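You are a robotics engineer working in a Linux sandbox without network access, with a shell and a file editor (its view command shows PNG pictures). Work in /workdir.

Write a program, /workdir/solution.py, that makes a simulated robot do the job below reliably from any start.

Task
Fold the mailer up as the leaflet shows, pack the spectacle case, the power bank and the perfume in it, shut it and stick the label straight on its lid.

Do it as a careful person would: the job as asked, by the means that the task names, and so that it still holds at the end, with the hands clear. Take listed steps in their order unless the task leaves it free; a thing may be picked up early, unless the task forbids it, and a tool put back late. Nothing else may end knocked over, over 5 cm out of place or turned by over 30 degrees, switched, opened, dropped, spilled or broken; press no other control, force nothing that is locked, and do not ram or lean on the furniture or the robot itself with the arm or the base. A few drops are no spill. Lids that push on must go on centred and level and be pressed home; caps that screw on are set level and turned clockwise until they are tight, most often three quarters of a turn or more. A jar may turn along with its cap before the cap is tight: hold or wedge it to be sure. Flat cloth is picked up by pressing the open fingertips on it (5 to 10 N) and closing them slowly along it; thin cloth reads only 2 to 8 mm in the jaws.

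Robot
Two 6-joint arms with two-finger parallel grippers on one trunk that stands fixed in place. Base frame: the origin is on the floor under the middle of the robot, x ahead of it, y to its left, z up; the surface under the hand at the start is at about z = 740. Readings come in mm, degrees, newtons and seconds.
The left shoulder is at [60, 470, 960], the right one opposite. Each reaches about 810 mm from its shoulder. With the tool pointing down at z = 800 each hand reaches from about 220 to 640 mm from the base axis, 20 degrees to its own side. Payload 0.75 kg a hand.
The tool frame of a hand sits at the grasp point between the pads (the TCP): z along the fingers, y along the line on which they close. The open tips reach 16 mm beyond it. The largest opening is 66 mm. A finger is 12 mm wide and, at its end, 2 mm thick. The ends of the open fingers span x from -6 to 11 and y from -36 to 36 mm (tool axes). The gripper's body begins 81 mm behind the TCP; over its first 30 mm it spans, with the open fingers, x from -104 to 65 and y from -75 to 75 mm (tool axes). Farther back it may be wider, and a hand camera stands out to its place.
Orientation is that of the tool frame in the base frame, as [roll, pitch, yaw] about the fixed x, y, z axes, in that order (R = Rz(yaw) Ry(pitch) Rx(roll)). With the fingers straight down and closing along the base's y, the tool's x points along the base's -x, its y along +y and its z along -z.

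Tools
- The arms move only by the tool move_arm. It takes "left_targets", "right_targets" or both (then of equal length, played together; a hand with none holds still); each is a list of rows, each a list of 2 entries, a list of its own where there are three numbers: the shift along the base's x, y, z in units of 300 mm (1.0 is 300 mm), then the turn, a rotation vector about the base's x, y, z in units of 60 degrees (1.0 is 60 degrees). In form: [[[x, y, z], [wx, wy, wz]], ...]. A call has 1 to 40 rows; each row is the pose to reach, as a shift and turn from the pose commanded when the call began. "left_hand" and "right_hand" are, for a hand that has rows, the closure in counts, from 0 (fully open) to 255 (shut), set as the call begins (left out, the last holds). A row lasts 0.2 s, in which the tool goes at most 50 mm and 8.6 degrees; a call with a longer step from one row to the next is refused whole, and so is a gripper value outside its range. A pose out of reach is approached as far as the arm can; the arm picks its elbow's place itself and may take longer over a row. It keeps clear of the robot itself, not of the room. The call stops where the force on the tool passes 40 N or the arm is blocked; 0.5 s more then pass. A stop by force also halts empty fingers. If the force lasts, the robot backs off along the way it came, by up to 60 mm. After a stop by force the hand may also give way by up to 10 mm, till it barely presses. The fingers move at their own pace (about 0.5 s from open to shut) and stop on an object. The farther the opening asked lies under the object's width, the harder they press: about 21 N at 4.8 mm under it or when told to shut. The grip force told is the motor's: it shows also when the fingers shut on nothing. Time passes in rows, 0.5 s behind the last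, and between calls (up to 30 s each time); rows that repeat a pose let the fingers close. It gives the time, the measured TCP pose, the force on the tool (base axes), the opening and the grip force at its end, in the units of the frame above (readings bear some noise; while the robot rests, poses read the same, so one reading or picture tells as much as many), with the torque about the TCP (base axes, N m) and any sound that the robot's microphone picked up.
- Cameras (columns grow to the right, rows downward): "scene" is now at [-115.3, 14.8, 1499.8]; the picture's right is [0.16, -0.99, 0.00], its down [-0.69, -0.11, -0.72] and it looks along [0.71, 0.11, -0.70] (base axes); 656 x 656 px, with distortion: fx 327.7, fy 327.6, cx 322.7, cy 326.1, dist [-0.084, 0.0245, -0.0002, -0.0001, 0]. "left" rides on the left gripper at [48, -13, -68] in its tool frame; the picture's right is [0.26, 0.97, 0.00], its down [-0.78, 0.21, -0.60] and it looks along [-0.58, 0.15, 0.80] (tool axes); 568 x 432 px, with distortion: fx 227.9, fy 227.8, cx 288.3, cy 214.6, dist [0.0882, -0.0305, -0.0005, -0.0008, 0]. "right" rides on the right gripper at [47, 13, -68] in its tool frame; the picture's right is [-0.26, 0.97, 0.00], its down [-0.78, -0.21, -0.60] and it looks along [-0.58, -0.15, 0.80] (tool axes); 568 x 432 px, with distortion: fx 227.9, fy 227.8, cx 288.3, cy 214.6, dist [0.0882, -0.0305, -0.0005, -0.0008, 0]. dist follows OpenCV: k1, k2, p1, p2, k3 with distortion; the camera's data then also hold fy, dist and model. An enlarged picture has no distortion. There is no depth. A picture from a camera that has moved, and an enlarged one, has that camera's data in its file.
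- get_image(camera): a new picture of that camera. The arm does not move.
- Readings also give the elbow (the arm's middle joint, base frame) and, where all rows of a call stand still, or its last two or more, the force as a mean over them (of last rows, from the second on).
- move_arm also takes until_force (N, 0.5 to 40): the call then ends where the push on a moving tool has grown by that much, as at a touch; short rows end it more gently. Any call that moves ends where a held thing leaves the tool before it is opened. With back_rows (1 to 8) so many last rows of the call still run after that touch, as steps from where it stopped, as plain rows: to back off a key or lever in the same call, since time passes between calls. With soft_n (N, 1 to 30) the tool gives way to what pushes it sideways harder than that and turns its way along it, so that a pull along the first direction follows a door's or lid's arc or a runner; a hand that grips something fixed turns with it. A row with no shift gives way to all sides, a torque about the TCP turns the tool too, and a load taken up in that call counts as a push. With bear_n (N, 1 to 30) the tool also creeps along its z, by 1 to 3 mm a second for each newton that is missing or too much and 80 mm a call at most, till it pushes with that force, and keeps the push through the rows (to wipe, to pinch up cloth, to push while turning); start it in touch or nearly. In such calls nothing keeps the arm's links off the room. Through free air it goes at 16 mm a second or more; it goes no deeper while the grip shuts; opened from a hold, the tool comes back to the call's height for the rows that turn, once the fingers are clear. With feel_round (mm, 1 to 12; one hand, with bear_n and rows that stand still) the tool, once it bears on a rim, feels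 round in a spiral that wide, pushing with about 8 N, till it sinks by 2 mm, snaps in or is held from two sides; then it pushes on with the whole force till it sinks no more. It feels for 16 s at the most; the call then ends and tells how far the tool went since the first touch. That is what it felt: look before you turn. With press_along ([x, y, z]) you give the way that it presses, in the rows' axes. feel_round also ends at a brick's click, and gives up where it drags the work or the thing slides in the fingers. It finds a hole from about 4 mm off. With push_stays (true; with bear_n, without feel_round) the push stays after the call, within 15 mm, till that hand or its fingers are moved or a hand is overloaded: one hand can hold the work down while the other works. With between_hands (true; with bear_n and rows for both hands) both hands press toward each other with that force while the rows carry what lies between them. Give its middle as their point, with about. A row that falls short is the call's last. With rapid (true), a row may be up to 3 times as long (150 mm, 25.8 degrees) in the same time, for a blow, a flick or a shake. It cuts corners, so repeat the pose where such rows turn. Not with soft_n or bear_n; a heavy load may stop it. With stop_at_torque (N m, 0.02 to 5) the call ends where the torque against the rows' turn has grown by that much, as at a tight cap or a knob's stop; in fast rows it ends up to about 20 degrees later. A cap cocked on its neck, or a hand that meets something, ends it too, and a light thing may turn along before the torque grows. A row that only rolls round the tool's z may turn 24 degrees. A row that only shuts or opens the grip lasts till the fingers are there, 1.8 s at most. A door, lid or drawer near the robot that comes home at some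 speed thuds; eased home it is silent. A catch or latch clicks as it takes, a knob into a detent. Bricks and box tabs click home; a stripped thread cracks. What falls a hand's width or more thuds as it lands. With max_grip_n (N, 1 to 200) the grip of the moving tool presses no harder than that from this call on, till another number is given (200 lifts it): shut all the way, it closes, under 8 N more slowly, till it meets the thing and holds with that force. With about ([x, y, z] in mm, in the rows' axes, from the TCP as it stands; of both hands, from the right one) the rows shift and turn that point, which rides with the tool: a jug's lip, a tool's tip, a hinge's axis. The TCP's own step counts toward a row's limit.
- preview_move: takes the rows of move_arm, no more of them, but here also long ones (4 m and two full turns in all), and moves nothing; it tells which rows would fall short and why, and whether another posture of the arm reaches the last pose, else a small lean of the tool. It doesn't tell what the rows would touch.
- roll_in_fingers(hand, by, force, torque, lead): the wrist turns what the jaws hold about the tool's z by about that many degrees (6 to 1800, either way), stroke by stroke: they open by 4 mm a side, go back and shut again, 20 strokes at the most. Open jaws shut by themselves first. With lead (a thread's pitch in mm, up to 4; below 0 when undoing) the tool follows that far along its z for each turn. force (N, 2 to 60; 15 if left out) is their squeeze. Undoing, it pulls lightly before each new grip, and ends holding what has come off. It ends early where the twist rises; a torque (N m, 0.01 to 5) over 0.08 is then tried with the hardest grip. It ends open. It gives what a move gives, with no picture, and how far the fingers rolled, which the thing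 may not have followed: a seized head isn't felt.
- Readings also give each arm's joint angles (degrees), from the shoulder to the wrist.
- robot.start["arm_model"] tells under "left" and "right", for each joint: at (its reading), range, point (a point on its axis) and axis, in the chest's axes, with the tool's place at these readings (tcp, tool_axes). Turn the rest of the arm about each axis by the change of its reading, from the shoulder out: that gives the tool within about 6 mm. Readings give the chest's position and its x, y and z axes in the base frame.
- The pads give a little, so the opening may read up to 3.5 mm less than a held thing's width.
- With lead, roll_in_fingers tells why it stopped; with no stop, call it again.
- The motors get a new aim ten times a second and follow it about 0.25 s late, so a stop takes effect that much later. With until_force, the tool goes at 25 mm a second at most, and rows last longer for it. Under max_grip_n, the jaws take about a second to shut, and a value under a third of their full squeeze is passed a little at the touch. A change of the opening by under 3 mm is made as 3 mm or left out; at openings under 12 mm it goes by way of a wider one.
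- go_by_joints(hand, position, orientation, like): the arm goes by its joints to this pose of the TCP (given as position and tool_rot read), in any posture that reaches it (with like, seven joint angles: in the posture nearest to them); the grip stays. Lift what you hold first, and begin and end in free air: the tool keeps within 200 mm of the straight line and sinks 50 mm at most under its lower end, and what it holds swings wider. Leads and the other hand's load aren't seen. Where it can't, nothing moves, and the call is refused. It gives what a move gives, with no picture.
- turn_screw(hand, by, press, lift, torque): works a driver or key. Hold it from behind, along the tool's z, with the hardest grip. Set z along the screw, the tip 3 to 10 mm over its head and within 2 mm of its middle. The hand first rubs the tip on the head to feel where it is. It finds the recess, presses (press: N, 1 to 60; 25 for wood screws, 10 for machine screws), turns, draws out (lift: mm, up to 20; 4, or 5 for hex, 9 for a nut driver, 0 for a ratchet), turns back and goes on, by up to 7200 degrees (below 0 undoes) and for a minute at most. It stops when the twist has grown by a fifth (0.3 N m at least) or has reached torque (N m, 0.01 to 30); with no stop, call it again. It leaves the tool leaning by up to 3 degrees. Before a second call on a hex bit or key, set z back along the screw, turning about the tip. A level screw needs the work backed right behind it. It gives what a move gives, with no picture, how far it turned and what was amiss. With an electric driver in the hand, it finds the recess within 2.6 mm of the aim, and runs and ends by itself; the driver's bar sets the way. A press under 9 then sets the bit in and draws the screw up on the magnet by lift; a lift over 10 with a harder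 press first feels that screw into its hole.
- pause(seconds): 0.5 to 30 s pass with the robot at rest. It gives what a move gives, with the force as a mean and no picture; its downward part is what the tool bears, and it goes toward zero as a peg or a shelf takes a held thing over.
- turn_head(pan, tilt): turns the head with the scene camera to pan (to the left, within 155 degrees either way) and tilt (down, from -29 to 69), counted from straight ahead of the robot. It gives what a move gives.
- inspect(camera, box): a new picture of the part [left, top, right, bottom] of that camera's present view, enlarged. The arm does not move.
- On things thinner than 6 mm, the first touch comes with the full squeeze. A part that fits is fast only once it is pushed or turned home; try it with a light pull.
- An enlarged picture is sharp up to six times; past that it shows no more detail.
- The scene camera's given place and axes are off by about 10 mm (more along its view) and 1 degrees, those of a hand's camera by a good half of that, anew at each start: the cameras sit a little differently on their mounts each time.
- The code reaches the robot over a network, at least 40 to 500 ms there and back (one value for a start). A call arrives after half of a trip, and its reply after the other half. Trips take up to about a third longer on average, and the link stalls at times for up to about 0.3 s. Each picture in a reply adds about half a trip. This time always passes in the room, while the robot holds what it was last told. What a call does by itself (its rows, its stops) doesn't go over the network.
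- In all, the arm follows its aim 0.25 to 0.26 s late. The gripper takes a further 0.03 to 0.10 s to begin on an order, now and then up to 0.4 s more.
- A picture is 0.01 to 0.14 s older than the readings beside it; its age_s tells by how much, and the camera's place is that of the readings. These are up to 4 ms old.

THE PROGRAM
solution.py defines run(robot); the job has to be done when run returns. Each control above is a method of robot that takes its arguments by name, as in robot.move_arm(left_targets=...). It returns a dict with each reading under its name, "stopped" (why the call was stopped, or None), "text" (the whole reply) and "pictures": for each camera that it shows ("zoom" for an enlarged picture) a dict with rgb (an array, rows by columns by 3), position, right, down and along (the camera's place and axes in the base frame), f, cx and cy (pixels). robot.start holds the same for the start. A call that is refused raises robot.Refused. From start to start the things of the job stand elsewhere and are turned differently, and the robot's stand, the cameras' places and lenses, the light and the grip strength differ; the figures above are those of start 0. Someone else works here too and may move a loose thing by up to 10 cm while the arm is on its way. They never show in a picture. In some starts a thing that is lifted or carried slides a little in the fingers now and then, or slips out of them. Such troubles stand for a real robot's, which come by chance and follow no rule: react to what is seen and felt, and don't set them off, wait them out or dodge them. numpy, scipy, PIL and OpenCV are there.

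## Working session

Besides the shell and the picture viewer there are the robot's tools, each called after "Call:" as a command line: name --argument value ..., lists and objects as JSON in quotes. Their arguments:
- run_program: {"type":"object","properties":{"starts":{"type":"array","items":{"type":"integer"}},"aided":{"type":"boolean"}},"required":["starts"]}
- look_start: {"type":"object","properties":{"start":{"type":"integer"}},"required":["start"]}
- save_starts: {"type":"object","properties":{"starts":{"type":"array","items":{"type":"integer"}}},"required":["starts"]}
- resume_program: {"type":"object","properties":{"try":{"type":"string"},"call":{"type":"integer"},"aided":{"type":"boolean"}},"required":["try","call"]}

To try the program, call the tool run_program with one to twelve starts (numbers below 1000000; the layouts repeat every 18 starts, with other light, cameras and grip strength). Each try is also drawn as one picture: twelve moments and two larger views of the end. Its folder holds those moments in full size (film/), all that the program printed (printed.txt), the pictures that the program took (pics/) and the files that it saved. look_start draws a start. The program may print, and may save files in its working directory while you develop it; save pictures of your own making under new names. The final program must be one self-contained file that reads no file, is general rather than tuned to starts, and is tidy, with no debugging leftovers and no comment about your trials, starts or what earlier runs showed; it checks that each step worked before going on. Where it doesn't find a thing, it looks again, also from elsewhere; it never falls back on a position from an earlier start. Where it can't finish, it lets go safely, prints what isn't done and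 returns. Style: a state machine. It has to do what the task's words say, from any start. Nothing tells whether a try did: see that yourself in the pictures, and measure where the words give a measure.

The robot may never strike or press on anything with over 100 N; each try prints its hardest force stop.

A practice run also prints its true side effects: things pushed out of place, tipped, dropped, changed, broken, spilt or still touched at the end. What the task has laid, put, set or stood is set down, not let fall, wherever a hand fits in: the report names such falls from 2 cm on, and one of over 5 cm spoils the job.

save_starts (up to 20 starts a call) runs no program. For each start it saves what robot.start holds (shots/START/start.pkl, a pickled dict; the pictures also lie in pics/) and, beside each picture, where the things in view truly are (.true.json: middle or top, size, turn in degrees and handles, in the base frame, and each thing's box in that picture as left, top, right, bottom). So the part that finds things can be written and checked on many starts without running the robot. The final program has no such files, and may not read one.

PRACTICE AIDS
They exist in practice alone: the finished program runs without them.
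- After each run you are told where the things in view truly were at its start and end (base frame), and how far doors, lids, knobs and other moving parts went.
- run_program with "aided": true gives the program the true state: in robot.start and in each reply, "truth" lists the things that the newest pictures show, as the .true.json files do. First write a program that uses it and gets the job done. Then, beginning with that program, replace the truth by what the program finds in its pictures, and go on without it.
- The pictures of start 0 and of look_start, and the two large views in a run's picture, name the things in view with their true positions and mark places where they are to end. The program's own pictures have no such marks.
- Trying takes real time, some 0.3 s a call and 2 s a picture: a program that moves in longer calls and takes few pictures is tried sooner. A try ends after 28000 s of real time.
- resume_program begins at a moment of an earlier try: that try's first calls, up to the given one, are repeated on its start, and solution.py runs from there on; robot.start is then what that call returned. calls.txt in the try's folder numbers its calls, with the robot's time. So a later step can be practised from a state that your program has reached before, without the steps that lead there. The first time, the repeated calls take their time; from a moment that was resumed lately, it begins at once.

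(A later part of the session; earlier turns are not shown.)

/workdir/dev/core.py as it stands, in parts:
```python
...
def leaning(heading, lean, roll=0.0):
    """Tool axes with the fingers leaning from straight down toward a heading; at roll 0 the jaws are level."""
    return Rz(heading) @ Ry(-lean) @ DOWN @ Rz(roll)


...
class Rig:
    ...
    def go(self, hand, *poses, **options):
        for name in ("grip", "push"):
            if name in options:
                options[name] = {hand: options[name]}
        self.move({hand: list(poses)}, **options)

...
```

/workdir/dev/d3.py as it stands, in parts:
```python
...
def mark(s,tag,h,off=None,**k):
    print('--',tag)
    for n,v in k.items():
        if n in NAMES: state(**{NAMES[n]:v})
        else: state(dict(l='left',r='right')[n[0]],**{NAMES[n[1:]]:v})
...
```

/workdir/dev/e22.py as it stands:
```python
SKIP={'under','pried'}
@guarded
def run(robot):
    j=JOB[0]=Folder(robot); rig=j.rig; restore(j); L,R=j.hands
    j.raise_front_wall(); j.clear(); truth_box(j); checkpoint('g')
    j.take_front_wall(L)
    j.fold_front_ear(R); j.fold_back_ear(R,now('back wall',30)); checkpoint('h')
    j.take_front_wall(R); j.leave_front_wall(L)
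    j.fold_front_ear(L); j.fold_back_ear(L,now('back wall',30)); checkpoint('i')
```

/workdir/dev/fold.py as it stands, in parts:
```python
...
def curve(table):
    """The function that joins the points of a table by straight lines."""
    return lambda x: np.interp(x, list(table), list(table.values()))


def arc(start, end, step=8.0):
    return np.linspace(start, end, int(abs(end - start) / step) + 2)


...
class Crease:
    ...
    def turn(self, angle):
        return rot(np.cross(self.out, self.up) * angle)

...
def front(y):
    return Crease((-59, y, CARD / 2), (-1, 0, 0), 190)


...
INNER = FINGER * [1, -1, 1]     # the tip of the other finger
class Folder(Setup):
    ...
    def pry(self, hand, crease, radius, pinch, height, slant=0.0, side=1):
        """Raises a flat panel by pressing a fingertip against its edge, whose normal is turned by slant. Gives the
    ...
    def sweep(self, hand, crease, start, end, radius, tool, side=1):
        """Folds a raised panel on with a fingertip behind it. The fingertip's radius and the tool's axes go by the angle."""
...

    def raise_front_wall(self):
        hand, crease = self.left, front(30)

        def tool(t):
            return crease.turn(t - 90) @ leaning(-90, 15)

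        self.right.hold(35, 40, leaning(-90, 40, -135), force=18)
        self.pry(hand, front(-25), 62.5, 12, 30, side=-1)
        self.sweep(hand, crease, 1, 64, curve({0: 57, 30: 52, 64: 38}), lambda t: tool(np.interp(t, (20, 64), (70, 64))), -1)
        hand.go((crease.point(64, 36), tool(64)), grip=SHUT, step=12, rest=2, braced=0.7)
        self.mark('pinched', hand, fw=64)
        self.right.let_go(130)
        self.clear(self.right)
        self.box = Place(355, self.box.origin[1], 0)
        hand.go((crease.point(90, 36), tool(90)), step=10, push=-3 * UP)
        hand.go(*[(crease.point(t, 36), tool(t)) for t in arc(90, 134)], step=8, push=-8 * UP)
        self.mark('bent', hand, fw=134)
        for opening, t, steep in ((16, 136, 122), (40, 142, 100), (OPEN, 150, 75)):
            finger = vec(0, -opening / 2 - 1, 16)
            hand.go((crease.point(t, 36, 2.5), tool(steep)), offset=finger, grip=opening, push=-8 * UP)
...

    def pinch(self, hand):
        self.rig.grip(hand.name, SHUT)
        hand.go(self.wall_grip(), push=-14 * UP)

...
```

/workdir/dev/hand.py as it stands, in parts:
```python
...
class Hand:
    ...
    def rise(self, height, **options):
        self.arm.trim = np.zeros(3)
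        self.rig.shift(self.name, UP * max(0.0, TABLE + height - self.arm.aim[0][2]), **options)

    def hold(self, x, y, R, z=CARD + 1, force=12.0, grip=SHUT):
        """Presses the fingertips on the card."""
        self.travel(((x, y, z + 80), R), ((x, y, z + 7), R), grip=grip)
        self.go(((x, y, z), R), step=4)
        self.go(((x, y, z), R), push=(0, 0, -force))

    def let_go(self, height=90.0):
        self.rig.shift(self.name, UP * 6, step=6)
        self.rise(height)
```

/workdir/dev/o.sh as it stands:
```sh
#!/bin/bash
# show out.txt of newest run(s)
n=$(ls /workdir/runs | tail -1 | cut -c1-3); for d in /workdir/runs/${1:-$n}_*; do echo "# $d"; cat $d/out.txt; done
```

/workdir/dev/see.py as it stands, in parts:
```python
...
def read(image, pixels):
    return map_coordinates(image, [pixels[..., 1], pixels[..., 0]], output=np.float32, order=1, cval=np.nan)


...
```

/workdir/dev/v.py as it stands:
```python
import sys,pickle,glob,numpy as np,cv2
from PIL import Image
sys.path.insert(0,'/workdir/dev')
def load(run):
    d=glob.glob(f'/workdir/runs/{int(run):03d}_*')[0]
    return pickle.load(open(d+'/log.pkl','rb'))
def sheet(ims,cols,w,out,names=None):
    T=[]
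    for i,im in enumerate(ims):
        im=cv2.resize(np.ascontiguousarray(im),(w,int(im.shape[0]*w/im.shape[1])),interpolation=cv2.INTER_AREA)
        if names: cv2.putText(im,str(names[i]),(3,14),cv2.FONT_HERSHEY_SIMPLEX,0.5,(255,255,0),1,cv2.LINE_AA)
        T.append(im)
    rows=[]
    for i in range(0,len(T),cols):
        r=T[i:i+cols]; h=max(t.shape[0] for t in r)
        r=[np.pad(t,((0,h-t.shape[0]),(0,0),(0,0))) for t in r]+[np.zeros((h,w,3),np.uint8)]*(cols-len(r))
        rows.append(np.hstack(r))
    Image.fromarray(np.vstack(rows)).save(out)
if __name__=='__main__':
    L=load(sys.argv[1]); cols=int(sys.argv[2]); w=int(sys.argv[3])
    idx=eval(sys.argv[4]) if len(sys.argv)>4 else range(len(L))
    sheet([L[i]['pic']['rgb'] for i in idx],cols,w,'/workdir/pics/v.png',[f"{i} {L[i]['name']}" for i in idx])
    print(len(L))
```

```bash
cd /workdir/dev; cat see.py model.py job0.py dbg.py b.sh mk.sh s.sh d3.py; cat dry.py | head -120
```

```text
# ---------------------------------------------------------------- pictures

class View:
    """A picture with the place of its camera as told and as believed."""

    def __init__(self, picture):
        self.rgb = picture["rgb"]
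        self.focal = vec(picture["f"], picture.get("fy", picture["f"]))
        self.centre = vec(picture["cx"], picture["cy"])
        self.dist = np.array(picture.get("dist", np.zeros(5)), float)
        self.told = np.array(picture["position"], float), np.column_stack([picture[k] for k in ("right", "down", "along")])
        self.pose = self.told
        smooth = cv2.GaussianBlur(self.rgb.astype(np.float32), (0, 0), 0.8)
        self.light = smooth.mean(-1)
        self.brown = (smooth[..., 0] - smooth[..., 2]) / (smooth[..., 0] + smooth[..., 2] + 40)

    def project(self, points, pose=None):
        """The pixels of points; those far off the camera's axis come out far off the picture."""
        p, R = pose or self.pose
        local = (np.asarray(points, float) - p) @ R
        depth = np.maximum(local[..., 2], 0.05 * np.linalg.norm(local, axis=-1))
        x, y = local[..., 0] / depth, local[..., 1] / depth
        r2, d = np.minimum(x * x + y * y, 3.2), self.dist
        k = 1 + d[0] * r2 + d[1] * r2 * r2
        bent = np.stack([x * k + 2 * d[2] * x * y + d[3] * (r2 + 2 * x * x),
                         y * k + d[2] * (r2 + 2 * y * y) + 2 * d[3] * x * y], -1)
        return self.centre + self.focal * bent

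    def on_level(self, pixels, z):
        """Where the rays of pixels meet a height."""
        K = np.array([[self.focal[0], 0, self.centre[0]], [0, self.focal[1], self.centre[1]], [0, 0, 1]])
        flat = cv2.undistortPoints(np.asarray(pixels, float).reshape(-1, 1, 2), K, self.dist)[:, 0]
        rays = np.column_stack([flat, np.ones(len(flat))]) @ self.pose[1].T
        return self.pose[0] + rays * ((z - self.pose[0][2]) / rays[:, 2:])

    def sample(self, image, points):
        """The values of an image at the pixels of points, NaN outside it."""
        u = self.project(points)
        if image.ndim == 3:
            return np.stack([read(image[..., k], u) for k in range(3)], -1)
        return read(image, u)


def read(image, pixels):
    return map_coordinates(image, [pixels[..., 1], pixels[..., 0]], output=np.float32, order=1, cval=np.nan)


def moved(pose, by):
    """A pose shifted and turned along the base's axes."""
    return pose[0] + by[:3], rot(by[3:]) @ pose[1]


def level_grid(low, high, z, step):
    """Points on a level: rows go along x, columns along y."""
    x, y = np.meshgrid(np.arange(low[0], high[0], step), np.arange(low[1], high[1], step), indexing="ij")
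    return np.stack([x, y, np.full(x.shape, float(z))], -1)


def edge_frames(view, points, along, outward, pose=None):
    """The pixels of points on edges, and the way across each edge in the picture."""
    u = view.project(points, pose)
    t = view.project(points + 0.5 * along, pose) - u
    n = np.column_stack([-t[:, 1], t[:, 0]]) / (np.linalg.norm(t, axis=1, keepdims=True) + 1e-9)
    return u, n * np.sign(((view.project(points + 0.5 * outward, pose) - u) * n).sum(1, keepdims=True) + 1e-12)


def card_edges(view, u, n, reach):
    """Seeks, across each edge, the step from brown card to a pale ground. Gives the pixels and which were found."""
    steps = np.arange(-reach - 6, reach + 6.01, 0.5)
    line = u[:, None] + n[:, None] * steps[None, :, None]
    brown, light = read(view.brown, line), read(view.light, line)
    drop = np.nan_to_num(np.where((light[:, 24:] > 55) & (light[:, :-24] > 45), brown[:, 10:-14] - brown[:, 14:-10], 0))
    steps, rows = steps[12:-12], np.arange(len(u))
    k = np.argmax(drop * (1 - 0.3 * np.abs(steps) / reach), 1)
    before, best, after = (drop[rows, np.clip(k + i, 0, len(steps) - 1)] for i in (-1, 0, 1))
    fine = steps[k] + 0.25 * np.clip((before - after) / (before + after - 2 * best - 1e-9), -1, 1)
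    return u + n * fine[:, None], best > 0.035


def fit_outline(view, edges, camera_for, spread, reaches):
    """Finds the values at which edges lie on card edges in a picture; camera_for turns values into a camera pose.

    Gives the values, the root of their information matrix and the number of edge points that agree."""
    points = edges[0]
    values = np.zeros(len(spread))
    for reach in reaches:
        u, n = edge_frames(view, *edges, camera_for(values))
        found, ok = card_edges(view, u, n, reach)

        def misses(v):
            return np.r_[((view.project(points[ok], camera_for(v)) - found[ok]) * n[ok]).sum(1), 0.5 * v / spread]

        fit = least_squares(misses, values, loss="soft_l1" if reach > 10 else "cauchy", f_scale=max(0.5, reach / 6),
                            max_nfev=12)
        values = fit.x
    information = fit.jac.T @ fit.jac / 0.25
    return values, information, int((np.abs(fit.fun[:-len(spread)]) < 0.8).sum())


# ---------------------------------------------------------------- the flat blank

CARD = 2.8
BLANK = [[(-121.5, 12), (-121.5, 94), (-119.6, 96), (-118, 124), (-104, 148), (-66.5, 148), (-62.3, 144)],
         [(-60.3, 150), (-60.3, 160)], [(-56, 162), (-53, 226), (-44, 226)], [(-18, 226), (18, 226)],
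         [(44, 226), (53, 226), (56, 162)], [(62.3, 144), (66.5, 148), (104, 148), (118, 124), (119.6, 98)],
         [(128, 99), (130.5, 104), (137, 112.7), (147, 122.4), (161, 132), (174.5, 140), (211.5, 140), (231, 87.5)],
         [(240, 82), (274, 82), (281, 80.5), (288, 76), (293, 69), (295, 61), (295, 0)]]
SLOTS = [line for x in (-43.5, 18.5) for line in ([(x, 88.3), (x + 25, 88.3)], [(x + 25, 93), (x, 93)])]


def edges_of(lines, z, step=6.0):
    """Points along lines and their mirror images, with the way along and the way out (to the left of a line)."""
    points, along, outward = [], [], []
    for line in lines:
        for a, b in zip(np.array(line, float), np.array(line[1:], float)):
            count, d = max(1, int(np.linalg.norm(b - a) / step)), unit(b - a)
            for t in (np.arange(count) + 0.5) / count:
                for s in (1, -1):
                    points.append([*((a + t * (b - a)) * [1, s]), z])
                    along.append([d[0], s * d[1], 0])
                    outward.append([-d[1], s * d[0], 0])
    return np.array(points), np.array(along), np.array(outward)


class Place:
    """Where a thing stands on the table: its origin and its turn."""

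    def __init__(self, x, y, angle, z=TABLE):
        self.origin, self.angle, self.R = vec(x, y, z), angle, Rz(angle)

    def at(self, *local):
        return self.origin + self.way(*local)

    def way(self, *local):
        return np.asarray(local if len(local) == 3 else local[0], float) @ self.R.T

    def local(self, points):
        return (points - self.origin) @ self.R

    def edges(self, edges):
        return self.at(edges[0]), self.way(edges[1]), self.way(edges[2])

    def changed(self, by):
        return Place(self.origin[0] + by[0], self.origin[1] + by[1], self.angle + by[2], self.origin[2])

    def camera_seeing(self, other, pose):
        """The camera pose from which this place looks as the other does from the given pose."""
        return self.at(other.local(pose[0])), self.R @ other.R.T @ pose[1]


def find_blank(view):
    """The rough place of the flat blank in a wide picture and how well its shape agrees (up to 1)."""
    step, half = 6.0, 52
    grid = level_grid((-150, -700), (1050, 800), TABLE, step)
    brown, light = view.sample(view.brown, grid), view.sample(view.light, grid)
    seen = np.nan_to_num(light) > 80
    pale = np.percentile(brown[seen], 25)
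    card = np.where(seen, np.where((brown > pale + 0.09) & (brown < pale + 0.3), 1, -1), 0).astype(np.float32)
    side = np.array([point for line in BLANK for point in line])
    shape = np.vstack([side, side[::-1] * [1, -1]])
    best = 0.0, None
    for angle in range(-180, 180, 3):
        mask = np.zeros((2 * half + 1,) * 2, np.uint8)
        cv2.fillPoly(mask, [np.round((shape @ Rz(angle)[:2, :2].T)[:, ::-1] / step + half).astype(np.int32)], 1)
        pattern = 2.0 * mask - cv2.dilate(mask, np.ones((9, 9), np.uint8))
        score = cv2.matchTemplate(card, pattern.astype(np.float32), cv2.TM_CCORR) / np.abs(pattern).sum()
        row, column = np.unravel_index(np.argmax(score), score.shape)
        if score[row, column] > best[0]:
            best = score[row, column], Place(*grid[row + half, column + half, :2], angle)
    return best[1], best[0]


# ---------------------------------------------------------------- calibration

FLAT_EDGES = edges_of(BLANK + SLOTS, CARD)
ARM_SPREAD = vec(3, 3, 3, 3, 3, 3, 6, 6, 6, 0.6, 0.6, 6, 6, 6, 0.6, 0.6, 0.6)
POSE_SPREAD = vec(15, 15, 15, 4, 4, 4)
POSE_FLOOR = vec(0.6, 0.6, 0.6, 0.15, 0.15, 0.15)


def hand_camera(arm, q, mount, errors=None):
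    """The true pose of a hand's camera, from the joint readings and its told place on the tool."""
    e = arm.errors if errors is None else errors
    p, R = arm.pose(q, e)
    return p + R @ (mount[0] + e[11:14]), R @ rot(e[14:17]) @ mount[1]


class Sighting:
    """The pose of a hand's camera as measured against the flat blank."""

    def __init__(self, view, blank, reaches):
        by, information, self.count = fit_outline(view, blank.edges(FLAT_EDGES), lambda v: moved(view.pose, v),
                                                  POSE_SPREAD, reaches)
        self.view, self.blank, self.pose = view, blank, moved(view.pose, by)
        self.weights = np.linalg.cholesky(np.linalg.inv(np.linalg.inv(information) + np.diag(POSE_FLOOR ** 2))).T

    def miss(self, arm, errors, blank):
        p, R = self.blank.camera_seeing(blank, hand_camera(arm, self.view.q, self.view.mount, errors))
        return self.weights @ np.r_[p - self.pose[0], np.degrees(cv2.Rodrigues(R @ self.pose[1].T)[0][:, 0])]


def adjust_arms(arms, sightings, blank, rough):
    """Sets the arms' errors so that all sightings agree. Gives the blank's place and each sighting's miss."""
    def parts(v):
        return {"left": v[:17], "right": v[17:34]}, rough.changed(v[34:])

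    def misses(v):
        errors, place = parts(v)
        return np.concatenate([s.miss(arms[s.view.hand], errors[s.view.hand], place) for s in sightings]
                              + [v / np.r_[ARM_SPREAD, ARM_SPREAD, 15, 15, 2]])

    start = np.r_[arms["left"].errors, arms["right"].errors, (blank.origin - rough.origin)[:2], blank.angle - rough.angle]
    fit = least_squares(misses, start, loss="soft_l1", f_scale=2.0, max_nfev=10)
    errors, place = parts(fit.x)
    for hand in HANDS:
        arms[hand].errors = errors[hand]
    return place, np.sqrt((fit.fun[:-37].reshape(-1, 6) ** 2).mean(1))


# ---------------------------------------------------------------- the mailer's panels

# Each panel of the left half: its parent, the flat way from its crease outward, the crease's distance that way, and its
# flat outline. Panels whose outline begins on the middle line span both halves.
PANELS = {
    "base": (None, (0, 0), 0, [(-59, 0), (-59, 98), (59, 98), (59, 0)]),
    "front": ("base", (-1, 0), 59, [(-121.5, 0), (-121.5, 95), (-59, 95), (-59, 0)]),
    "back": ("base", (1, 0), 59, [(59, 0), (59, 95), (122, 95), (122, 0)]),
    "lid": ("back", (1, 0), 122, [(122, 0), (122, 86.5), (238.5, 86.5), (238.5, 0)]),
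    "tuck": ("lid", (1, 0), 238.5, [(238.5, 0), (238.5, 82), (274, 82), (288, 76), (295, 61), (295, 0)]),
    "front ear": ("front", (0, 1), 95, [(-119.6, 95), (-118, 124), (-104, 148), (-66.5, 148), (-62.3, 144), (-62.3, 95)]),
    "back ear": ("back", (0, 1), 95, [(62.3, 95), (62.3, 144), (66.5, 148), (104, 148), (118, 124), (119.6, 95)]),
    "outer": ("base", (0, 1), 98, [(-60.3, 98), (-60.3, 161), (60.3, 161), (60.3, 98)]),
    "top": ("outer", (0, 1), 161, [(-56, 161), (-56, 168), (56, 168), (56, 161)]),
    "inner": ("top", (0, 1), 168, [(-56, 168), (-53, 226), (53, 226), (56, 168)]),
    "wing": ("lid", (0, 1), 86.5, [(126, 86.5), (128, 99), (137, 112.7), (161, 132), (174.5, 140), (211.5, 140), (231, 87.5)]),
}
MIRROR = {"left": vec(1, 1, 1), "right": vec(1, -1, 1)}


def folded(panel, angles, points):
    """Where flat points (x, y, z) of a panel of the left half lie with the creases at these angles."""
    points = np.asarray(points, float)
    while panel != "base":
        parent, (x, y), distance, _ = PANELS[panel]
        crease = vec(x * distance, y * distance, CARD / 2)
        points = crease + (points - crease) @ rot(vec(y, -x, 0) * angles.get(panel, 0.0)).T
        panel = parent
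    return points


# ---------------------------------------------------------------- the job

# Where each hand looks at the blank from: fingertip x, y, z by the blank's axes; heading, lean and roll of the left hand.
STATIONS = ((70, 90, 170, -60, 10, -90), (40, 120, 130, -90, 40, -90), (-40, 40, 110, -40, 45, -50),
            (130, 60, 120, -130, 40, -130), (20, 20, 100, -90, 25, -150), (-30, 180, 110, -60, 20, -40),
            (150, 10, 110, -70, 35, -80), (0, 200, 100, -100, 45, -110), (-60, 0, 120, -20, 30, -110),
            (60, 100, 80, -80, 5, -30))


class Setup:
    """Finds the blank and learns from it where the hands and the cameras truly are."""

    def __init__(self, robot):
        self.robot, self.rig = robot, Rig(robot)
        self.arms = self.rig.arms
        self.box = None

    def park(self, *hands):
        self.rig.move({hand: self.rig.by_joints(hand, (vec(270, 440 * SIDE[hand], 1040), DOWN)) for hand in hands},
                      )

    def survey(self):
        for hand in HANDS:
            self.rig.jump(hand, self.arms[hand].pose())
        self.park(*HANDS)
        for pan, tilt in ((5, 56), (25, 50), (-20, 50)):
            self.rig.take(self.robot.turn_head(pan=pan, tilt=tilt))
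            self.box, score = find_blank(self.rig.look("scene"))
            if score > 0.5:
                return
        raise Trouble("the flat mailer is not in sight")

    def calibrate(self):
        rig, rough, sightings = self.rig, self.box, []
        for hand in HANDS:
            s, arm, own = SIDE[hand], self.arms[hand], []
            for x, y, z, heading, lean, roll in STATIONS:
                pose = pose_at(self.box.at(x, s * y, z), leaning(s * heading, lean, s * roll))
                if arm.room(*pose) < 8:
                    continue
                rig.go(hand, *rig.by_joints(hand, pose))
                arm.learn_sag()
                view = rig.look(hand)
                if own:
                    sighting = Sighting(view, self.box, (30, 20, 12, 6, 3, 2) if len(own) < 3 else (12, 6, 3, 2))
                else:
                    sighting = Sighting(view, find_blank(view)[0] or self.box, (45, 30, 20, 12, 6, 3, 2))
                if sighting.count < 40:
                    continue
                own.append(sighting)
                self.box, misses = adjust_arms(self.arms, sightings + own, self.box, rough)
                arm.aim = arm.pose(arm.aim_q)
            if len(own) < 5:
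                raise Trouble(f"the {hand} hand's camera does not see the mailer well")
            sightings += own
            self.park(hand)
        say('cal', misses, self.box.origin, self.box.angle, true_mailer())
        for arm in self.arms.values():
            arm.aim = arm.pose(arm.aim_q)
        view = rig.look("scene", self.box.at(90, 0, 0), 290)
        seen = find_blank(view)[0] or self.box
        pose = self.box.camera_seeing(seen, view.pose)
        view.pose = pose
        by = fit_outline(view, self.box.edges(FLAT_EDGES), lambda v: moved(pose, v), vec(30, 30, 30, 2, 2, 2), (20, 10, 5, 2))[0]
        pose = moved(pose, by)
        rig.scene_error = np.r_[pose[0] - view.told[0], rotvec(pose[1] @ view.told[1].T)]
        rig.scene.pose = moved(rig.scene.told, rig.scene_error)


# ---- development only
import pickle, base64, zlib, time
np.set_printoptions(precision=1,suppress=True,linewidth=200)
_out=open('out.txt','w'); LOG=[]; TRUTH={}; CALLS=[0]; NOW=[0]; JOB=[None]; RESUME=None
def say(*a): print(*[round(float(x),1) if isinstance(x,(float,np.floating)) else x for x in a],file=_out,flush=True)
def note(r):
    NOW[0]=r.get('t',NOW[0])
    for x in (r.get('truth') or []): TRUTH[x['name']]=dict(x,t=NOW[0])
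class Spy:
    def __init__(s,robot): s._r=robot; s.start=robot.start; s.Refused=robot.Refused
    def __getattr__(s,name):
        f=getattr(s._r,name)
        def g(**k):
            CALLS[0]+=1
            r=f(**k); note(r)
            if r.get('stopped') and 'as much as was asked' not in r['stopped']: say('   STOP',CALLS[0],r['stopped'][:160])
            if name=='move_arm':
                for line in r['text'].split('\n'):
                    if any(w in line for w in ('sound','click','short','thud','left the tool','itself')): say('   TEXT',CALLS[0],line[:200])
            return r
        return g
_look=Rig.look
def _logged(rig,camera,at=None,half=None,name=None):
    v=_look(rig,camera,at,half); j=JOB[0]
    LOG.append(dict(name=name or getattr(j,'state',''),cam=camera,call=CALLS[0],pic=dict(rgb=v.rgb,f=v.focal[0],fy=v.focal[1],cx=v.centre[0],cy=v.centre[1],dist=v.dist,position=v.pose[0],right=v.pose[1][:,0],down=v.pose[1][:,1],along=v.pose[1][:,2]),
       told=v.told,mount=getattr(v,'mount',None),truth=dict(TRUTH),now=NOW[0],q={h:a.q for h,a in rig.arms.items()},pose={h:a.pose() for h,a in rig.arms.items()},gap={h:a.gap for h,a in rig.arms.items()},errors={h:a.errors.copy() for h,a in rig.arms.items()},
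       box=None if j is None or j.box is None else (*j.box.origin[:2],j.box.angle)))
    return v
Rig.look=_logged
def snap(name,X=0,Y=0,Z=40,half=190):
    j=JOB[0]; return j.rig.look('scene',j.box.at(X,Y,Z),half,name=str(name))
def save(): pickle.dump(LOG,open('log.pkl','wb'))
def angles(only=None):
    ab=lambda n:''.join(w[0] for w in n.split()[1:])+('' if n!='mailer lid' else 'id')
    return ' '.join(f"{ab(n)}={t['now']:.0f}{'' if t['t']==NOW[0] else '?'}" for n,t in sorted(TRUTH.items()) if 'now' in t and (ab(n) in only.split() if only else abs(t['now'])>0.6))
def true_mailer():
    m=TRUTH['mailer']; return vec(m['centre'][0],m['centre'][1],m['yaw']+90)
def plain(x):
    if isinstance(x,View): return ('View',dict(x.__dict__,rgb=np.zeros(x.rgb.shape,np.uint8),light=None,brown=None))
    if type(x).__module__==Place.__module__ and hasattr(x,'__dict__'): return (type(x).__name__,{k:plain(v) for k,v in x.__dict__.items() if k not in('robot','reply')})
    if isinstance(x,dict): return {k:plain(v) for k,v in x.items()}
    if isinstance(x,list): return [plain(v) for v in x]
    return x
def unplain(x):
    if isinstance(x,tuple) and len(x)==2 and isinstance(x[0],str) and isinstance(x[1],dict):
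        o=object.__new__(globals()[x[0]]); o.__dict__.update({k:unplain(v) for k,v in x[1].items()}); return o
    if isinstance(x,dict): return {k:unplain(v) for k,v in x.items()}
    if isinstance(x,list): return [unplain(v) for v in x]
    return x
def checkpoint(name):
    j=JOB[0]; j.rig.take(j.robot.pause(seconds=0.5))
    d=plain({k:v for k,v in j.__dict__.items() if k not in('robot','arms','left','right','hands')})
    open(f'ck_{name}.txt','w').write(f"{CALLS[0]} "+base64.b64encode(zlib.compress(pickle.dumps((d,TRUTH)))).decode()); say('## checkpoint',name,CALLS[0],NOW[0])
def restore(j):
    if not RESUME: return False
    n,b=RESUME.split(); CALLS[0]=int(n); d,T=pickle.loads(zlib.decompress(base64.b64decode(b))); TRUTH.update(T); d=unplain(d)
    rig=d.pop('rig')
    for h in HANDS: j.arms[h].__dict__.update(rig.arms[h].__dict__)
    j.rig.__dict__.update({k:v for k,v in rig.__dict__.items() if k!='arms'}); j.__dict__.update(d)
    return True
def guarded(f):
    def run(robot):
        note(robot.start); t=time.time()
        try: f(Spy(robot))
        except Trouble as e: say('TROUBLE',e)
        except Exception:
            import traceback; say(traceback.format_exc()); print('EXC',traceback.format_exc()[-300:])
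        save(); say('real',round(time.time()-t),'robot',NOW[0],'calls',CALLS[0])
    return run
#!/bin/bash
# b.sh exp.py [RUN name startN]
e=$1; shift
CK="$*" /workdir/dev/mk.sh core.py see.py model.py hand.py job0.py fold.py $(cat /workdir/dev/more.txt 2>/dev/null) dbg.py dev_st.py $e
#!/bin/bash
# mk.sh files... ; CK="RUN name" embeds a checkpoint
cd /workdir/dev; cat "$@" > ../solution.py
if [ -n "$CK" ]; then set -- $CK; f=$(ls -d /workdir/runs/$1_${3:-*}/ck_$2.txt | head -1); echo "RESUME='$(cat $f)'" >> ../solution.py; echo "resume $(basename $(dirname $f)) call $(cut -d' ' -f1 $f)"; fi
python3 -m py_compile ../solution.py
#!/bin/bash
cd /workdir/dev; ./o.sh; python3 v.py $(ls ../runs | tail -1 | cut -c1-3) "$@"
import sys
exec(''.join(open(f).read() for f in ['core.py','see.py','model.py','hand.py','job0.py','fold.py']+open('more.txt').read().split()+['dry.py']))
NAMES=dict(bw='back',fw='front',fe='front_ear',be='back_ear',ow='outer',wt='top',iw='inner',lid='lid',lw='wing',tf='tuck')
def mark(s,tag,h,off=None,**k):
    print('--',tag)
    for n,v in k.items():
        if n in NAMES: state(**{NAMES[n]:v})
        else: state(dict(l='left',r='right')[n[0]],**{NAMES[n[1:]]:v})
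JOB=[None]; SKIP=set(); guarded=lambda f:f; restore=truth_box=checkpoint=angles=snap=st=cam=true_mailer=lambda *a,**k:None
now=lambda n,default=0:default
X0=eval(sys.argv[2])
import re
src=re.sub(r'(\w+)\(robot\); rig',r'dry_job(\1,*X0); rig',open(sys.argv[1]).read())
exec(sys.argv[3] if len(sys.argv)>3 and '(' in sys.argv[3] else ''); VERBOSE=sys.argv[-1]=='v'
exec(src); Folder.mark=mark; run(None); print('rows',DRY[0].robot.rows,'calls',DRY[0].robot.calls)
# dry-run checker: exec after the solution's code
import sys
np.set_printoptions(precision=0,suppress=True,linewidth=200)
def say(*a): print(*a)
def hand_boxes(g):
    B=[]
    for s in (1,-1):
        for z0 in (16,10,2,-8,-20,-34,-50):
            z1={16:10,10:2,2:-8,-8:-20,-20:-34,-34:-50,-50:-70}[z0]; d=min(66,16-(z0+z1)/2)
            y=sorted([s*(g/2+d*0.12),s*(g/2+2+d*0.39)]); B.append(('finger' if z0<10 else 'tip',(-5-d*0.39,y[0],z1),(5+d*0.39,y[1],z0)))
    return B+[('rail',(-35,-78,-105),(35,78,-70)),('block',(-104,-25,-135),(-35,25,-85)),('cam',(35,-25,-85),(65,25,-60)),('wrist',(-38,-38,-215),(38,38,-105))]
def cloud(pose,g,skip=('tip',)):
    P=[]
    for n,lo,hi in hand_boxes(g):
        if n in skip: continue
        k=2 if n=='finger' else 4
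        P.append(np.stack(np.meshgrid(*[np.linspace(a,b,k) for a,b in zip(lo,hi)]),-1).reshape(-1,3))
    return pose[0]+np.vstack(P)@pose[1].T
def dist(P,pose,g,skip=()):
    L=(P-pose[0])@pose[1]; best=(1e9,'')
    for n,lo,hi in hand_boxes(g):
        if n in skip: continue
        d=np.maximum(np.array(lo)-L,L-np.array(hi)); d=np.linalg.norm(np.maximum(d,0),axis=1)+np.minimum(d.max(1),0)
        if d.min()<best[0]: best=(d.min(),n)
    return best
def panel_points(name):
    poly=np.array(PANELS[name][3],np.float32); lo,hi=poly.min(0),poly.max(0)
    G=np.stack(np.meshgrid(*[np.linspace(a,b,int((b-a)/6)+2) for a,b in zip(lo,hi)]),-1).reshape(-1,2)
    G=np.array([p for p in G if cv2.pointPolygonTest(poly,(float(p[0]),float(p[1])),True)>=-0.1]+list(poly))
    return np.c_[G,np.full(len(G),1.4)]
PP={n:panel_points(n) for n in PANELS}
STATE={'left':{},'right':{}}; DRY=[None]; FRAMES=[]
def state(side=None,**k):
    for h in ([side] if side else HANDS): STATE[h].update({n.replace('_',' '):v for n,v in k.items()})
class DryRobot:
    start=None
    def move_arm(s,**k): s.rows+=len(k.get('left_targets') or k.get('right_targets')); s.calls+=1; return dict(stopped=None,text='')
    def pause(s,**k): return dict(stopped=None,text='')
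    rows=0; calls=0
def dry_take(rig,reply):
    return reply
Rig.take=dry_take
_move=Rig.move; _rows=Rig.rows_for
def dry_rows(rig,paths,*a):
    rows=_rows(rig,paths,*a); rig.last_rows=rows; return rows
Rig.rows_for=dry_rows
def dry_move(rig,paths,**k):
    _move(rig,paths,**k); j=DRY[0]; rows=rig.last_rows
    for h in HANDS: rig.arms[h].q=rig.arms[h].aim_q; rig.arms[h].gap=rig.arms[h].opening; rig.arms[h].force=np.zeros(3)
    f=sys._getframe(1)
    while f.f_code.co_name in('go','shift','grip','both','travel','rise','settle'): f=f.f_back
    for h in paths:
        g=rig.arms[h].opening; Q=np.array([r[h].q for r in rows]); o=OTHER[h]; out={}
        def rec(n,v,w=''):
            if v<out.get(n,(1e9,))[0]: out[n]=(v,w)
        for r in rows[::2]+rows[-1:]:
            P=cloud(r[h].aim,g); Bd=cloud(r[h].aim,g,('tip','finger'))
            rec('table',Bd[:,2].min()-740); rec('platform',np.maximum(P[:,0]-185,P[:,2]-836).min())
            rec('other',dist(P,r[o].aim if o in r else rig.arms[o].aim,rig.arms[o].opening)[0])
            rec('far',640-P[:,0].max())
            rec('items',np.maximum(250-P[:,1],P[:,2]-768).min())
            for side in HANDS:
                for n in PANELS:
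                    if n in('base','top'): continue
                    W=j.box.at(folded(n,STATE[side],PP[n])*MIRROR[side])
                    if W[:,2].max()<746 or np.linalg.norm(W-r[h].aim[0],axis=1).min()>200: continue
                    d,w=dist(W,r[h].aim,g,('tip',)); rec(side[0]+'.'+n,d+(6 if w=='finger' else 0),w)
        warn=' '.join(f"{n}{'/'+w if w else ''}={v-(6 if w=='finger' else 0):.0f}" for n,(v,w) in out.items() if v<(25 if n=='other' else 8))
        room=min((Q-JOINT_RANGE[:,0]).min(),(JOINT_RANGE[:,1]-Q).min())
        if room<12: warn+=f' ROOM={room:.0f}'
        if np.abs(Q[:,4]).min()<13: warn+=f' Q5={np.abs(Q[:,4]).min():.0f}'
        if Q[-1,4]<0: warn+=' FLIPPED'
        if Q[:,2].min()<28: warn+=f' STRETCH={Q[:,2].min():.0f}'
        if warn or VERBOSE: print(f"{f.f_code.co_name}:{f.f_lineno} {h[0]} n={len(rows)}",j.box.local(rig.arms[h].point()),Q[-1],warn)
Rig.move=dry_move
VERBOSE=False
def dry_job(cls,x,y,a=0):
    j=DRY[0]=cls(DryRobot()); j.box=Place(x,y,a)
    for h,arm in j.arms.items():
        arm.aim=(vec(270,440*SIDE[h],1040),DOWN); arm.q=arm.aim_q=arm.readings_for(*arm.aim); arm.commanded=arm.aim; arm.sag*=0
    return j
```

View /workdir/start0/pics/000_scene.png

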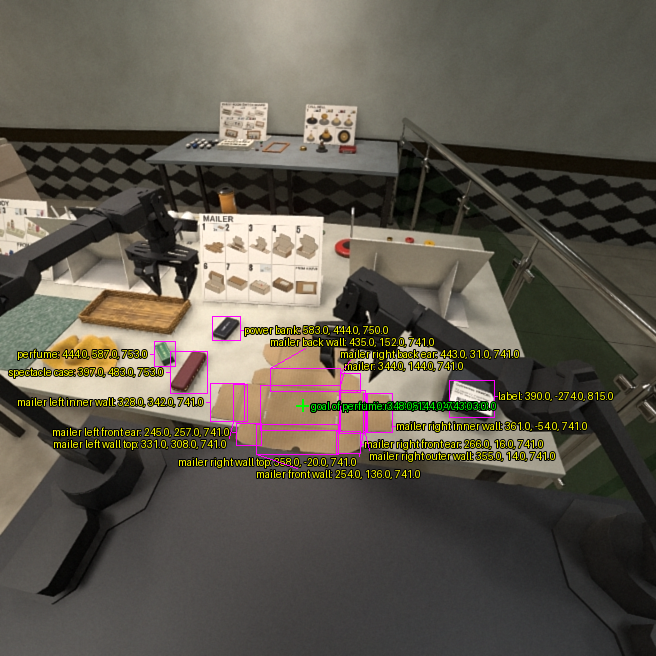

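View /workdir/pics/v.png

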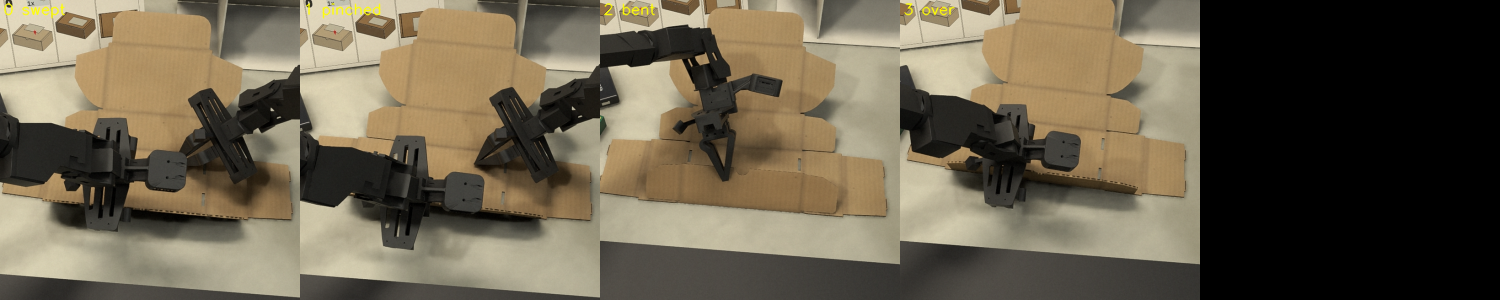

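```bash
cd /workdir/dev; python3 - <<'E'
s=open('fold.py').read()
a=s.index("    def raise_front_wall(self):"); b=s.index("    def pinch(self, hand):")
new='''    def raise_front_wall(self):
        hand, crease = self.left, front(28)
        R = crease.turn(-20) @ leaning(-90, 15)
        self.right.hold(38, 35, leaning(-90, 40, -135), force=18)
        self.pry(hand, front(-25), 62.5, 12, 30, side=-1)
        stop = self.sweep(hand, crease, 1, 176, curve({0: 57, 30: 52, 64: 47, 176: 47}), lambda t: R, -1)
        hand.go(*map(stop, arc(176, 75, 16)[1:]), offset=INNER, step=14, braced=0.7)
        self.mark('released', hand, INNER, fw=90)
        hand.rise(130)
        self.right.let_go(130)

'''
open('fold.py','w').write(s[:a]+new+s[b:])
E
python3 d3.py e22.py 410,12,1 "state(back=30)"; ./b.sh e22.py 033 f start8
```

```text
pry:845 l n=3 [-90. -25.   9.] [ 67.  50.  70. -17.  55. -13.] other=24
pry:845 r n=3 [ 38. -35.   4.] [38. 51. 80. 57. 37. 39.] other=25
pry:846 l n=3 [-90. -25.   9.] [ 67.  50.  70. -17.  55. -13.] other=24
pry:846 r n=3 [ 38. -35.   4.] [38. 51. 80. 57. 37. 39.] other=25
pry:851 l n=3 [-90. -25.   9.] [ 67.  50.  70. -17.  55. -13.] other=24
pry:851 r n=3 [ 38. -35.   4.] [38. 51. 80. 57. 37. 39.] other=25
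pry:851 l n=1 [-90. -25.  11.] [ 67.  50.  70. -16.  56. -13.] other=24
pry:851 r n=1 [ 38. -35.   4.] [38. 51. 80. 57. 37. 39.] other=24
pry:851 l n=1 [-89. -25.  14.] [ 67.  49.  70. -16.  56. -14.] other=22
pry:851 r n=1 [ 38. -35.   4.] [38. 51. 80. 57. 37. 39.] other=22
pry:851 l n=1 [-89. -25.  18.] [ 66.  49.  69. -14.  57. -15.] other=21
pry:851 r n=1 [ 38. -35.   4.] [38. 51. 80. 57. 37. 39.] other=21
pry:851 l n=1 [-87. -25.  23.] [ 66.  49.  68. -13.  58. -17.] other=19
pry:851 r n=1 [ 38. -35.   4.] [38. 51. 80. 57. 37. 39.] other=19
pry:851 l n=1 [-86. -25.  27.] [ 65.  49.  68. -12.  59. -18.] other=18
pry:851 r n=1 [ 38. -35.   4.] [38. 51. 80. 57. 37. 39.] other=18
pry:851 l n=1 [-84. -25.  31.] [ 65.  49.  67. -11.  61. -19.] other=18
pry:851 r n=1 [ 38. -35.   4.] [38. 51. 80. 57. 37. 39.] other=18
pry:851 l n=1 [-82. -25.  35.] [ 64.  49.  66. -10.  62. -20.] other=17
pry:851 r n=1 [ 38. -35.   4.] [38. 51. 80. 57. 37. 39.] other=18
pry:851 l n=1 [-79. -25.  39.] [ 64.  49.  64.  -9.  63. -22.] other=16
pry:851 r n=1 [ 38. -35.   4.] [38. 51. 80. 57. 37. 39.] other=17
   pry level 0.4999999999998863 edge 1.0000000000000995 [[ 0.  2.  5. 10. 15. 20. 25. 29. 34.]
 [ 0.  0.  0. -0. -0.  0.  0. -0.  0.]]
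-- pried
pry:860 l n=6 [-98. -25.  32.] [ 67.  47.  69. -12.  60. -17.] other=16
pry:860 r n=6 [ 38. -35.   4.] [38. 51. 80. 57. 37. 39.] other=18
-- under
sweep:874 l n=30 [20. 28. 19.] [ 52.  42.  87. -13.  28. -30.] other=25
sweep:874 r n=30 [ 38. -35.   4.] [38. 51. 80. 57. 37. 39.] other=25
-- swept
-- released
fold_front_ear:932 r n=12 [-69. -67.  30.] [ 49.  34. 100.  31.  31. -67.] r.front ear/finger=2
-- led
-- squeezed
-- ear
-- under
-- over
-- ear
take_front_wall:916 r n=17 [-59. -45.  21.] [ 50.  38.  95.  32.  32. 114.] r.front ear/finger=1
fold_front_ear:932 l n=12 [-69.  67.  30.] [ 48.  31. 105.  34.  29. -69.] l.front ear/finger=2
-- led
-- squeezed
-- ear
-- under
-- over
-- ear
rows 425 calls 50
resume 033_start8 call 114
```

Call:
resume_program --try "033_start8" --call 114 --aided true

```text
start 8: the program ran to its end; ended at 361 s after 79 calls; force stops 0; side effects: lp box front is still touched; picture: runs/035_start8/film.png
truly, at the start (base frame, mm): mailer middle [331.0, 29.0, 741.0], turned -85.0 degrees; spectacle case middle [365.0, 404.0, 753.0], turned -94.0 degrees; mailer inside top [335.0, 29.0, 743.0], turned -85.0 degrees; power bank middle [522.0, 293.0, 750.0], turned -154.0 degrees; perfume middle [411.0, 292.0, 753.0], turned -17.0 degrees; label middle [397.0, -391.0, 815.0], turned -86.0 degrees; mailer left inner wall middle [315.0, 227.0, 741.0], turned to 0.0 degrees (shut 90.0, open 0.0); mailer right front ear middle [251.0, -99.0, 741.0], turned to -0.0 degrees (shut 90.0, open 0.0); mailer right outer wall middle [341.0, -101.0, 741.0], turned to -0.0 degrees (shut 90.0, open 0.0); mailer left wall top middle [318.0, 193.0, 741.0], turned to 0.0 degrees (shut 90.0, open 0.0); mailer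 front wall middle [241.0, 21.0, 741.0], turned to 0.0 degrees (shut 90.0, open 0.0); mailer left back ear middle [410.0, 156.0, 741.0], turned to 0.0 degrees (shut 90.0, open 0.0); mailer right wall top middle [343.0, -136.0, 741.0], turned to 0.0 degrees (shut 90.0, open 0.0); mailer left lid wing middle [501.0, 153.0, 741.0], turned to 0.0 degrees (shut 90.0, open 0.0); mailer right inner wall middle [346.0, -170.0, 741.0], turned to 0.0 degrees (shut 90.0, open 0.0); mailer left outer wall middle [320.0, 158.0, 741.0], turned to -0.0 degrees (shut 90.0, open 0.0)
truly, at the end (base frame, mm): mailer middle [414.0, 9.0, 741.0], turned -92.0 degrees; spectacle case middle [365.0, 404.0, 753.0], turned -94.0 degrees; mailer inside top [418.0, 9.0, 743.0], turned -92.0 degrees; power bank middle [522.0, 293.0, 750.0], turned -154.0 degrees; perfume middle [411.0, 292.0, 753.0], turned -17.0 degrees; label middle [397.0, -391.0, 815.0], turned -86.0 degrees; mailer right front ear middle [377.0, -86.0, 771.0], turned to 86.3 degrees (shut 90.0, open 0.0); mailer front wall middle [355.0, 11.0, 773.0], turned to 90.6 degrees (shut 90.0, open 0.0); mailer left back ear middle [496.0, 99.0, 776.0], turned to 93.9 degrees (shut 90.0, open 0.0); mailer right outer wall middle [408.0, -121.0, 742.0], turned to 0.4 degrees (shut 90.0, open 0.0); mailer right wall top middle [407.0, -156.0, 742.0], turned to 0.2 degrees (shut 90.0, open 0.0); mailer left lid wing middle [589.0, 112.0, 787.0], turned to 1.2 degrees (shut 90.0, open 0.0); mailer left front ear middle [385.0, 104.0, 771.0], turned to 91.8 degrees (shut 90.0, open 0.0); mailer right back ear middle [488.0, -88.0, 776.0], turned to 93.6 degrees (shut 90.0, open 0.0); mailer left outer wall middle [419.0, 139.0,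 742.0], turned to 0.1 degrees (shut 90.0, open 0.0); mailer back wall middle [502.0, 5.0, 752.0], turned to 20.0 degrees (shut 90.0, open 0.0)
truly, parts that move: mailer left inner wall turns from 90 (shut) to 0 (open) degrees: 0 at the start, 0 to 0 on the way, -0 at the end; mailer right front ear turns from 90 (shut) to 0 (open) degrees: -0 at the start, -30.3 to 162.9 on the way, 86.3 at the end; mailer right outer wall turns from 90 (shut) to 0 (open) degrees: -0 at the start, -0 to 0.8 on the way, 0.4 at the end; mailer left wall top turns from 90 (shut) to 0 (open) degrees: 0 at the start, 0 to 0.4 on the way, 0.3 at the end; mailer front wall turns from 90 (shut) to 0 (open) degrees: 0 at the start, 0 to 149.4 on the way, 90.6 at the end; mailer left back ear turns from 90 (shut) to 0 (open) degrees: 0 at the start, -0.8 to 172 on the way, 93.9 at the end; mailer right wall top turns from 90 (shut) to 0 (open) degrees: 0 at the start, 0 to 0.4 on the way, 0.2 at the end; mailer left lid wing turns from 90 (shut) to 0 (open) degrees: 0 at the start, 0 to 1.2 on the way, 1.2 at the end
```

```bash
cd /workdir/dev; ./s.sh 5 380
```

```text
# /workdir/runs/035_start8
   pry level -0.3 edge -1.2 [[ 1.   1.2  4.   5.5 11.2 14.3 16.7 19.6 25.8 31.3]
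 [-0.5 -0.4 -0.1 -0.2 -0.2  0.2  0.3  0.3  0.4  0.7]]
swept l [-15.5  23.7  25.8] F [-12.5  15.9  32. ] g 65.5 bw=30 fw=149 lfe=-38 llw=1? lid=4 rfe=-30 row=1 tf=1? [415.   9.  -2.] t 0
released l [-76.8  29.8  43.3] F [ 2.3 -3.6 -2.4] g 65.5 bw=30 fw=81 lfe=-16 llw=1? lid=4 rfe=-13 row=1 tf=1? [415.   9.  -2.] t 0
box [417.1  11.1  -1.4] bw=30? fw=81? lfe=-16 llw=1? lid=4? rfe=-13 row=1 tf=1?
## checkpoint g 150 266.4
led r [-32.8  70.2  27.9] F [-1.9  3.4  1.1] g 65.8 bw=30 fw=90 lfe=-16 llw=1? lid=4? rfe=131 tf=1? [411.   9.  -3.] t 0
squeezed r [-59.7  65.4  27. ] F [-3.2  4.2  0.8] g 12.0 bw=30 fw=90 lfe=-16 llw=1? lid=4? rfe=163 tf=1? [411.   8.  -3.] t 0
ear r [-62.6 114.3  97.9] F [-0.1 -0.4 -3.2] g 66.0 bw=30 fw=90 lfe=-16 llw=1? lid=4? rfe=89 tf=1? [411.   8.  -3.] t 0
over r [82.8 60.2 18. ] F [-5.6  4.8  3.8] g 66.0 bw=15 fw=90 lfe=-16 llw=1? lid=4 rbe=172 rfe=89 tf=1? [412.   9.  -2.] t 0
ear r [ 62.8  89.8 119.3] F [ 0.8 -0.1 -1.4] g 66.0 bw=23 fw=90 lfe=-16 llw=1? lid=4? rbe=94 rfe=89 tf=1? [412.   9.  -2.] t 0
## checkpoint h 170 310.1
led l [-33.4  69.2  28.2] F [-2.   2.5  1.7] g 65.8 bw=24? fw=91 lfe=142 llw=1? lid=4? rbe=94 rfe=86 tf=1? [413.  10.  -2.] t 0
squeezed l [-58.6  64.9  28.3] F [-4.   4.3  2.7] g 9.6 bw=24? fw=91 lfe=164 llw=1? lid=4? rbe=94 rfe=86 tf=1? [412.  11.  -1.] t 0
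ear l [-61.9 115.2  97.3] F [-0.2 -1.1 -2.1] g 66.0 bw=24 fw=91 lfe=92 llw=1? lid=4? rbe=94 rfe=86 tf=1? [413.  10.  -1.] t 0
over l [87.7 61.  15.3] F [-3.4  2.9  4.4] g 66.0 bw=11 fw=91 lbe=172 lfe=92 llw=1 lid=4 rbe=94 rfe=86 tf=1? [414.   9.  -2.] t 0
ear l [ 67.5  89.4 118. ] F [ 1.3 -1.5 -2.4] g 66.0 bw=20 fw=91 lbe=94 lfe=92 llw=1 lid=4? rbe=94 rfe=86 tf=1? [414.   9.  -2.] t 0
## checkpoint i 193 360.8
real 214 robot 360.8 calls 193
13
```

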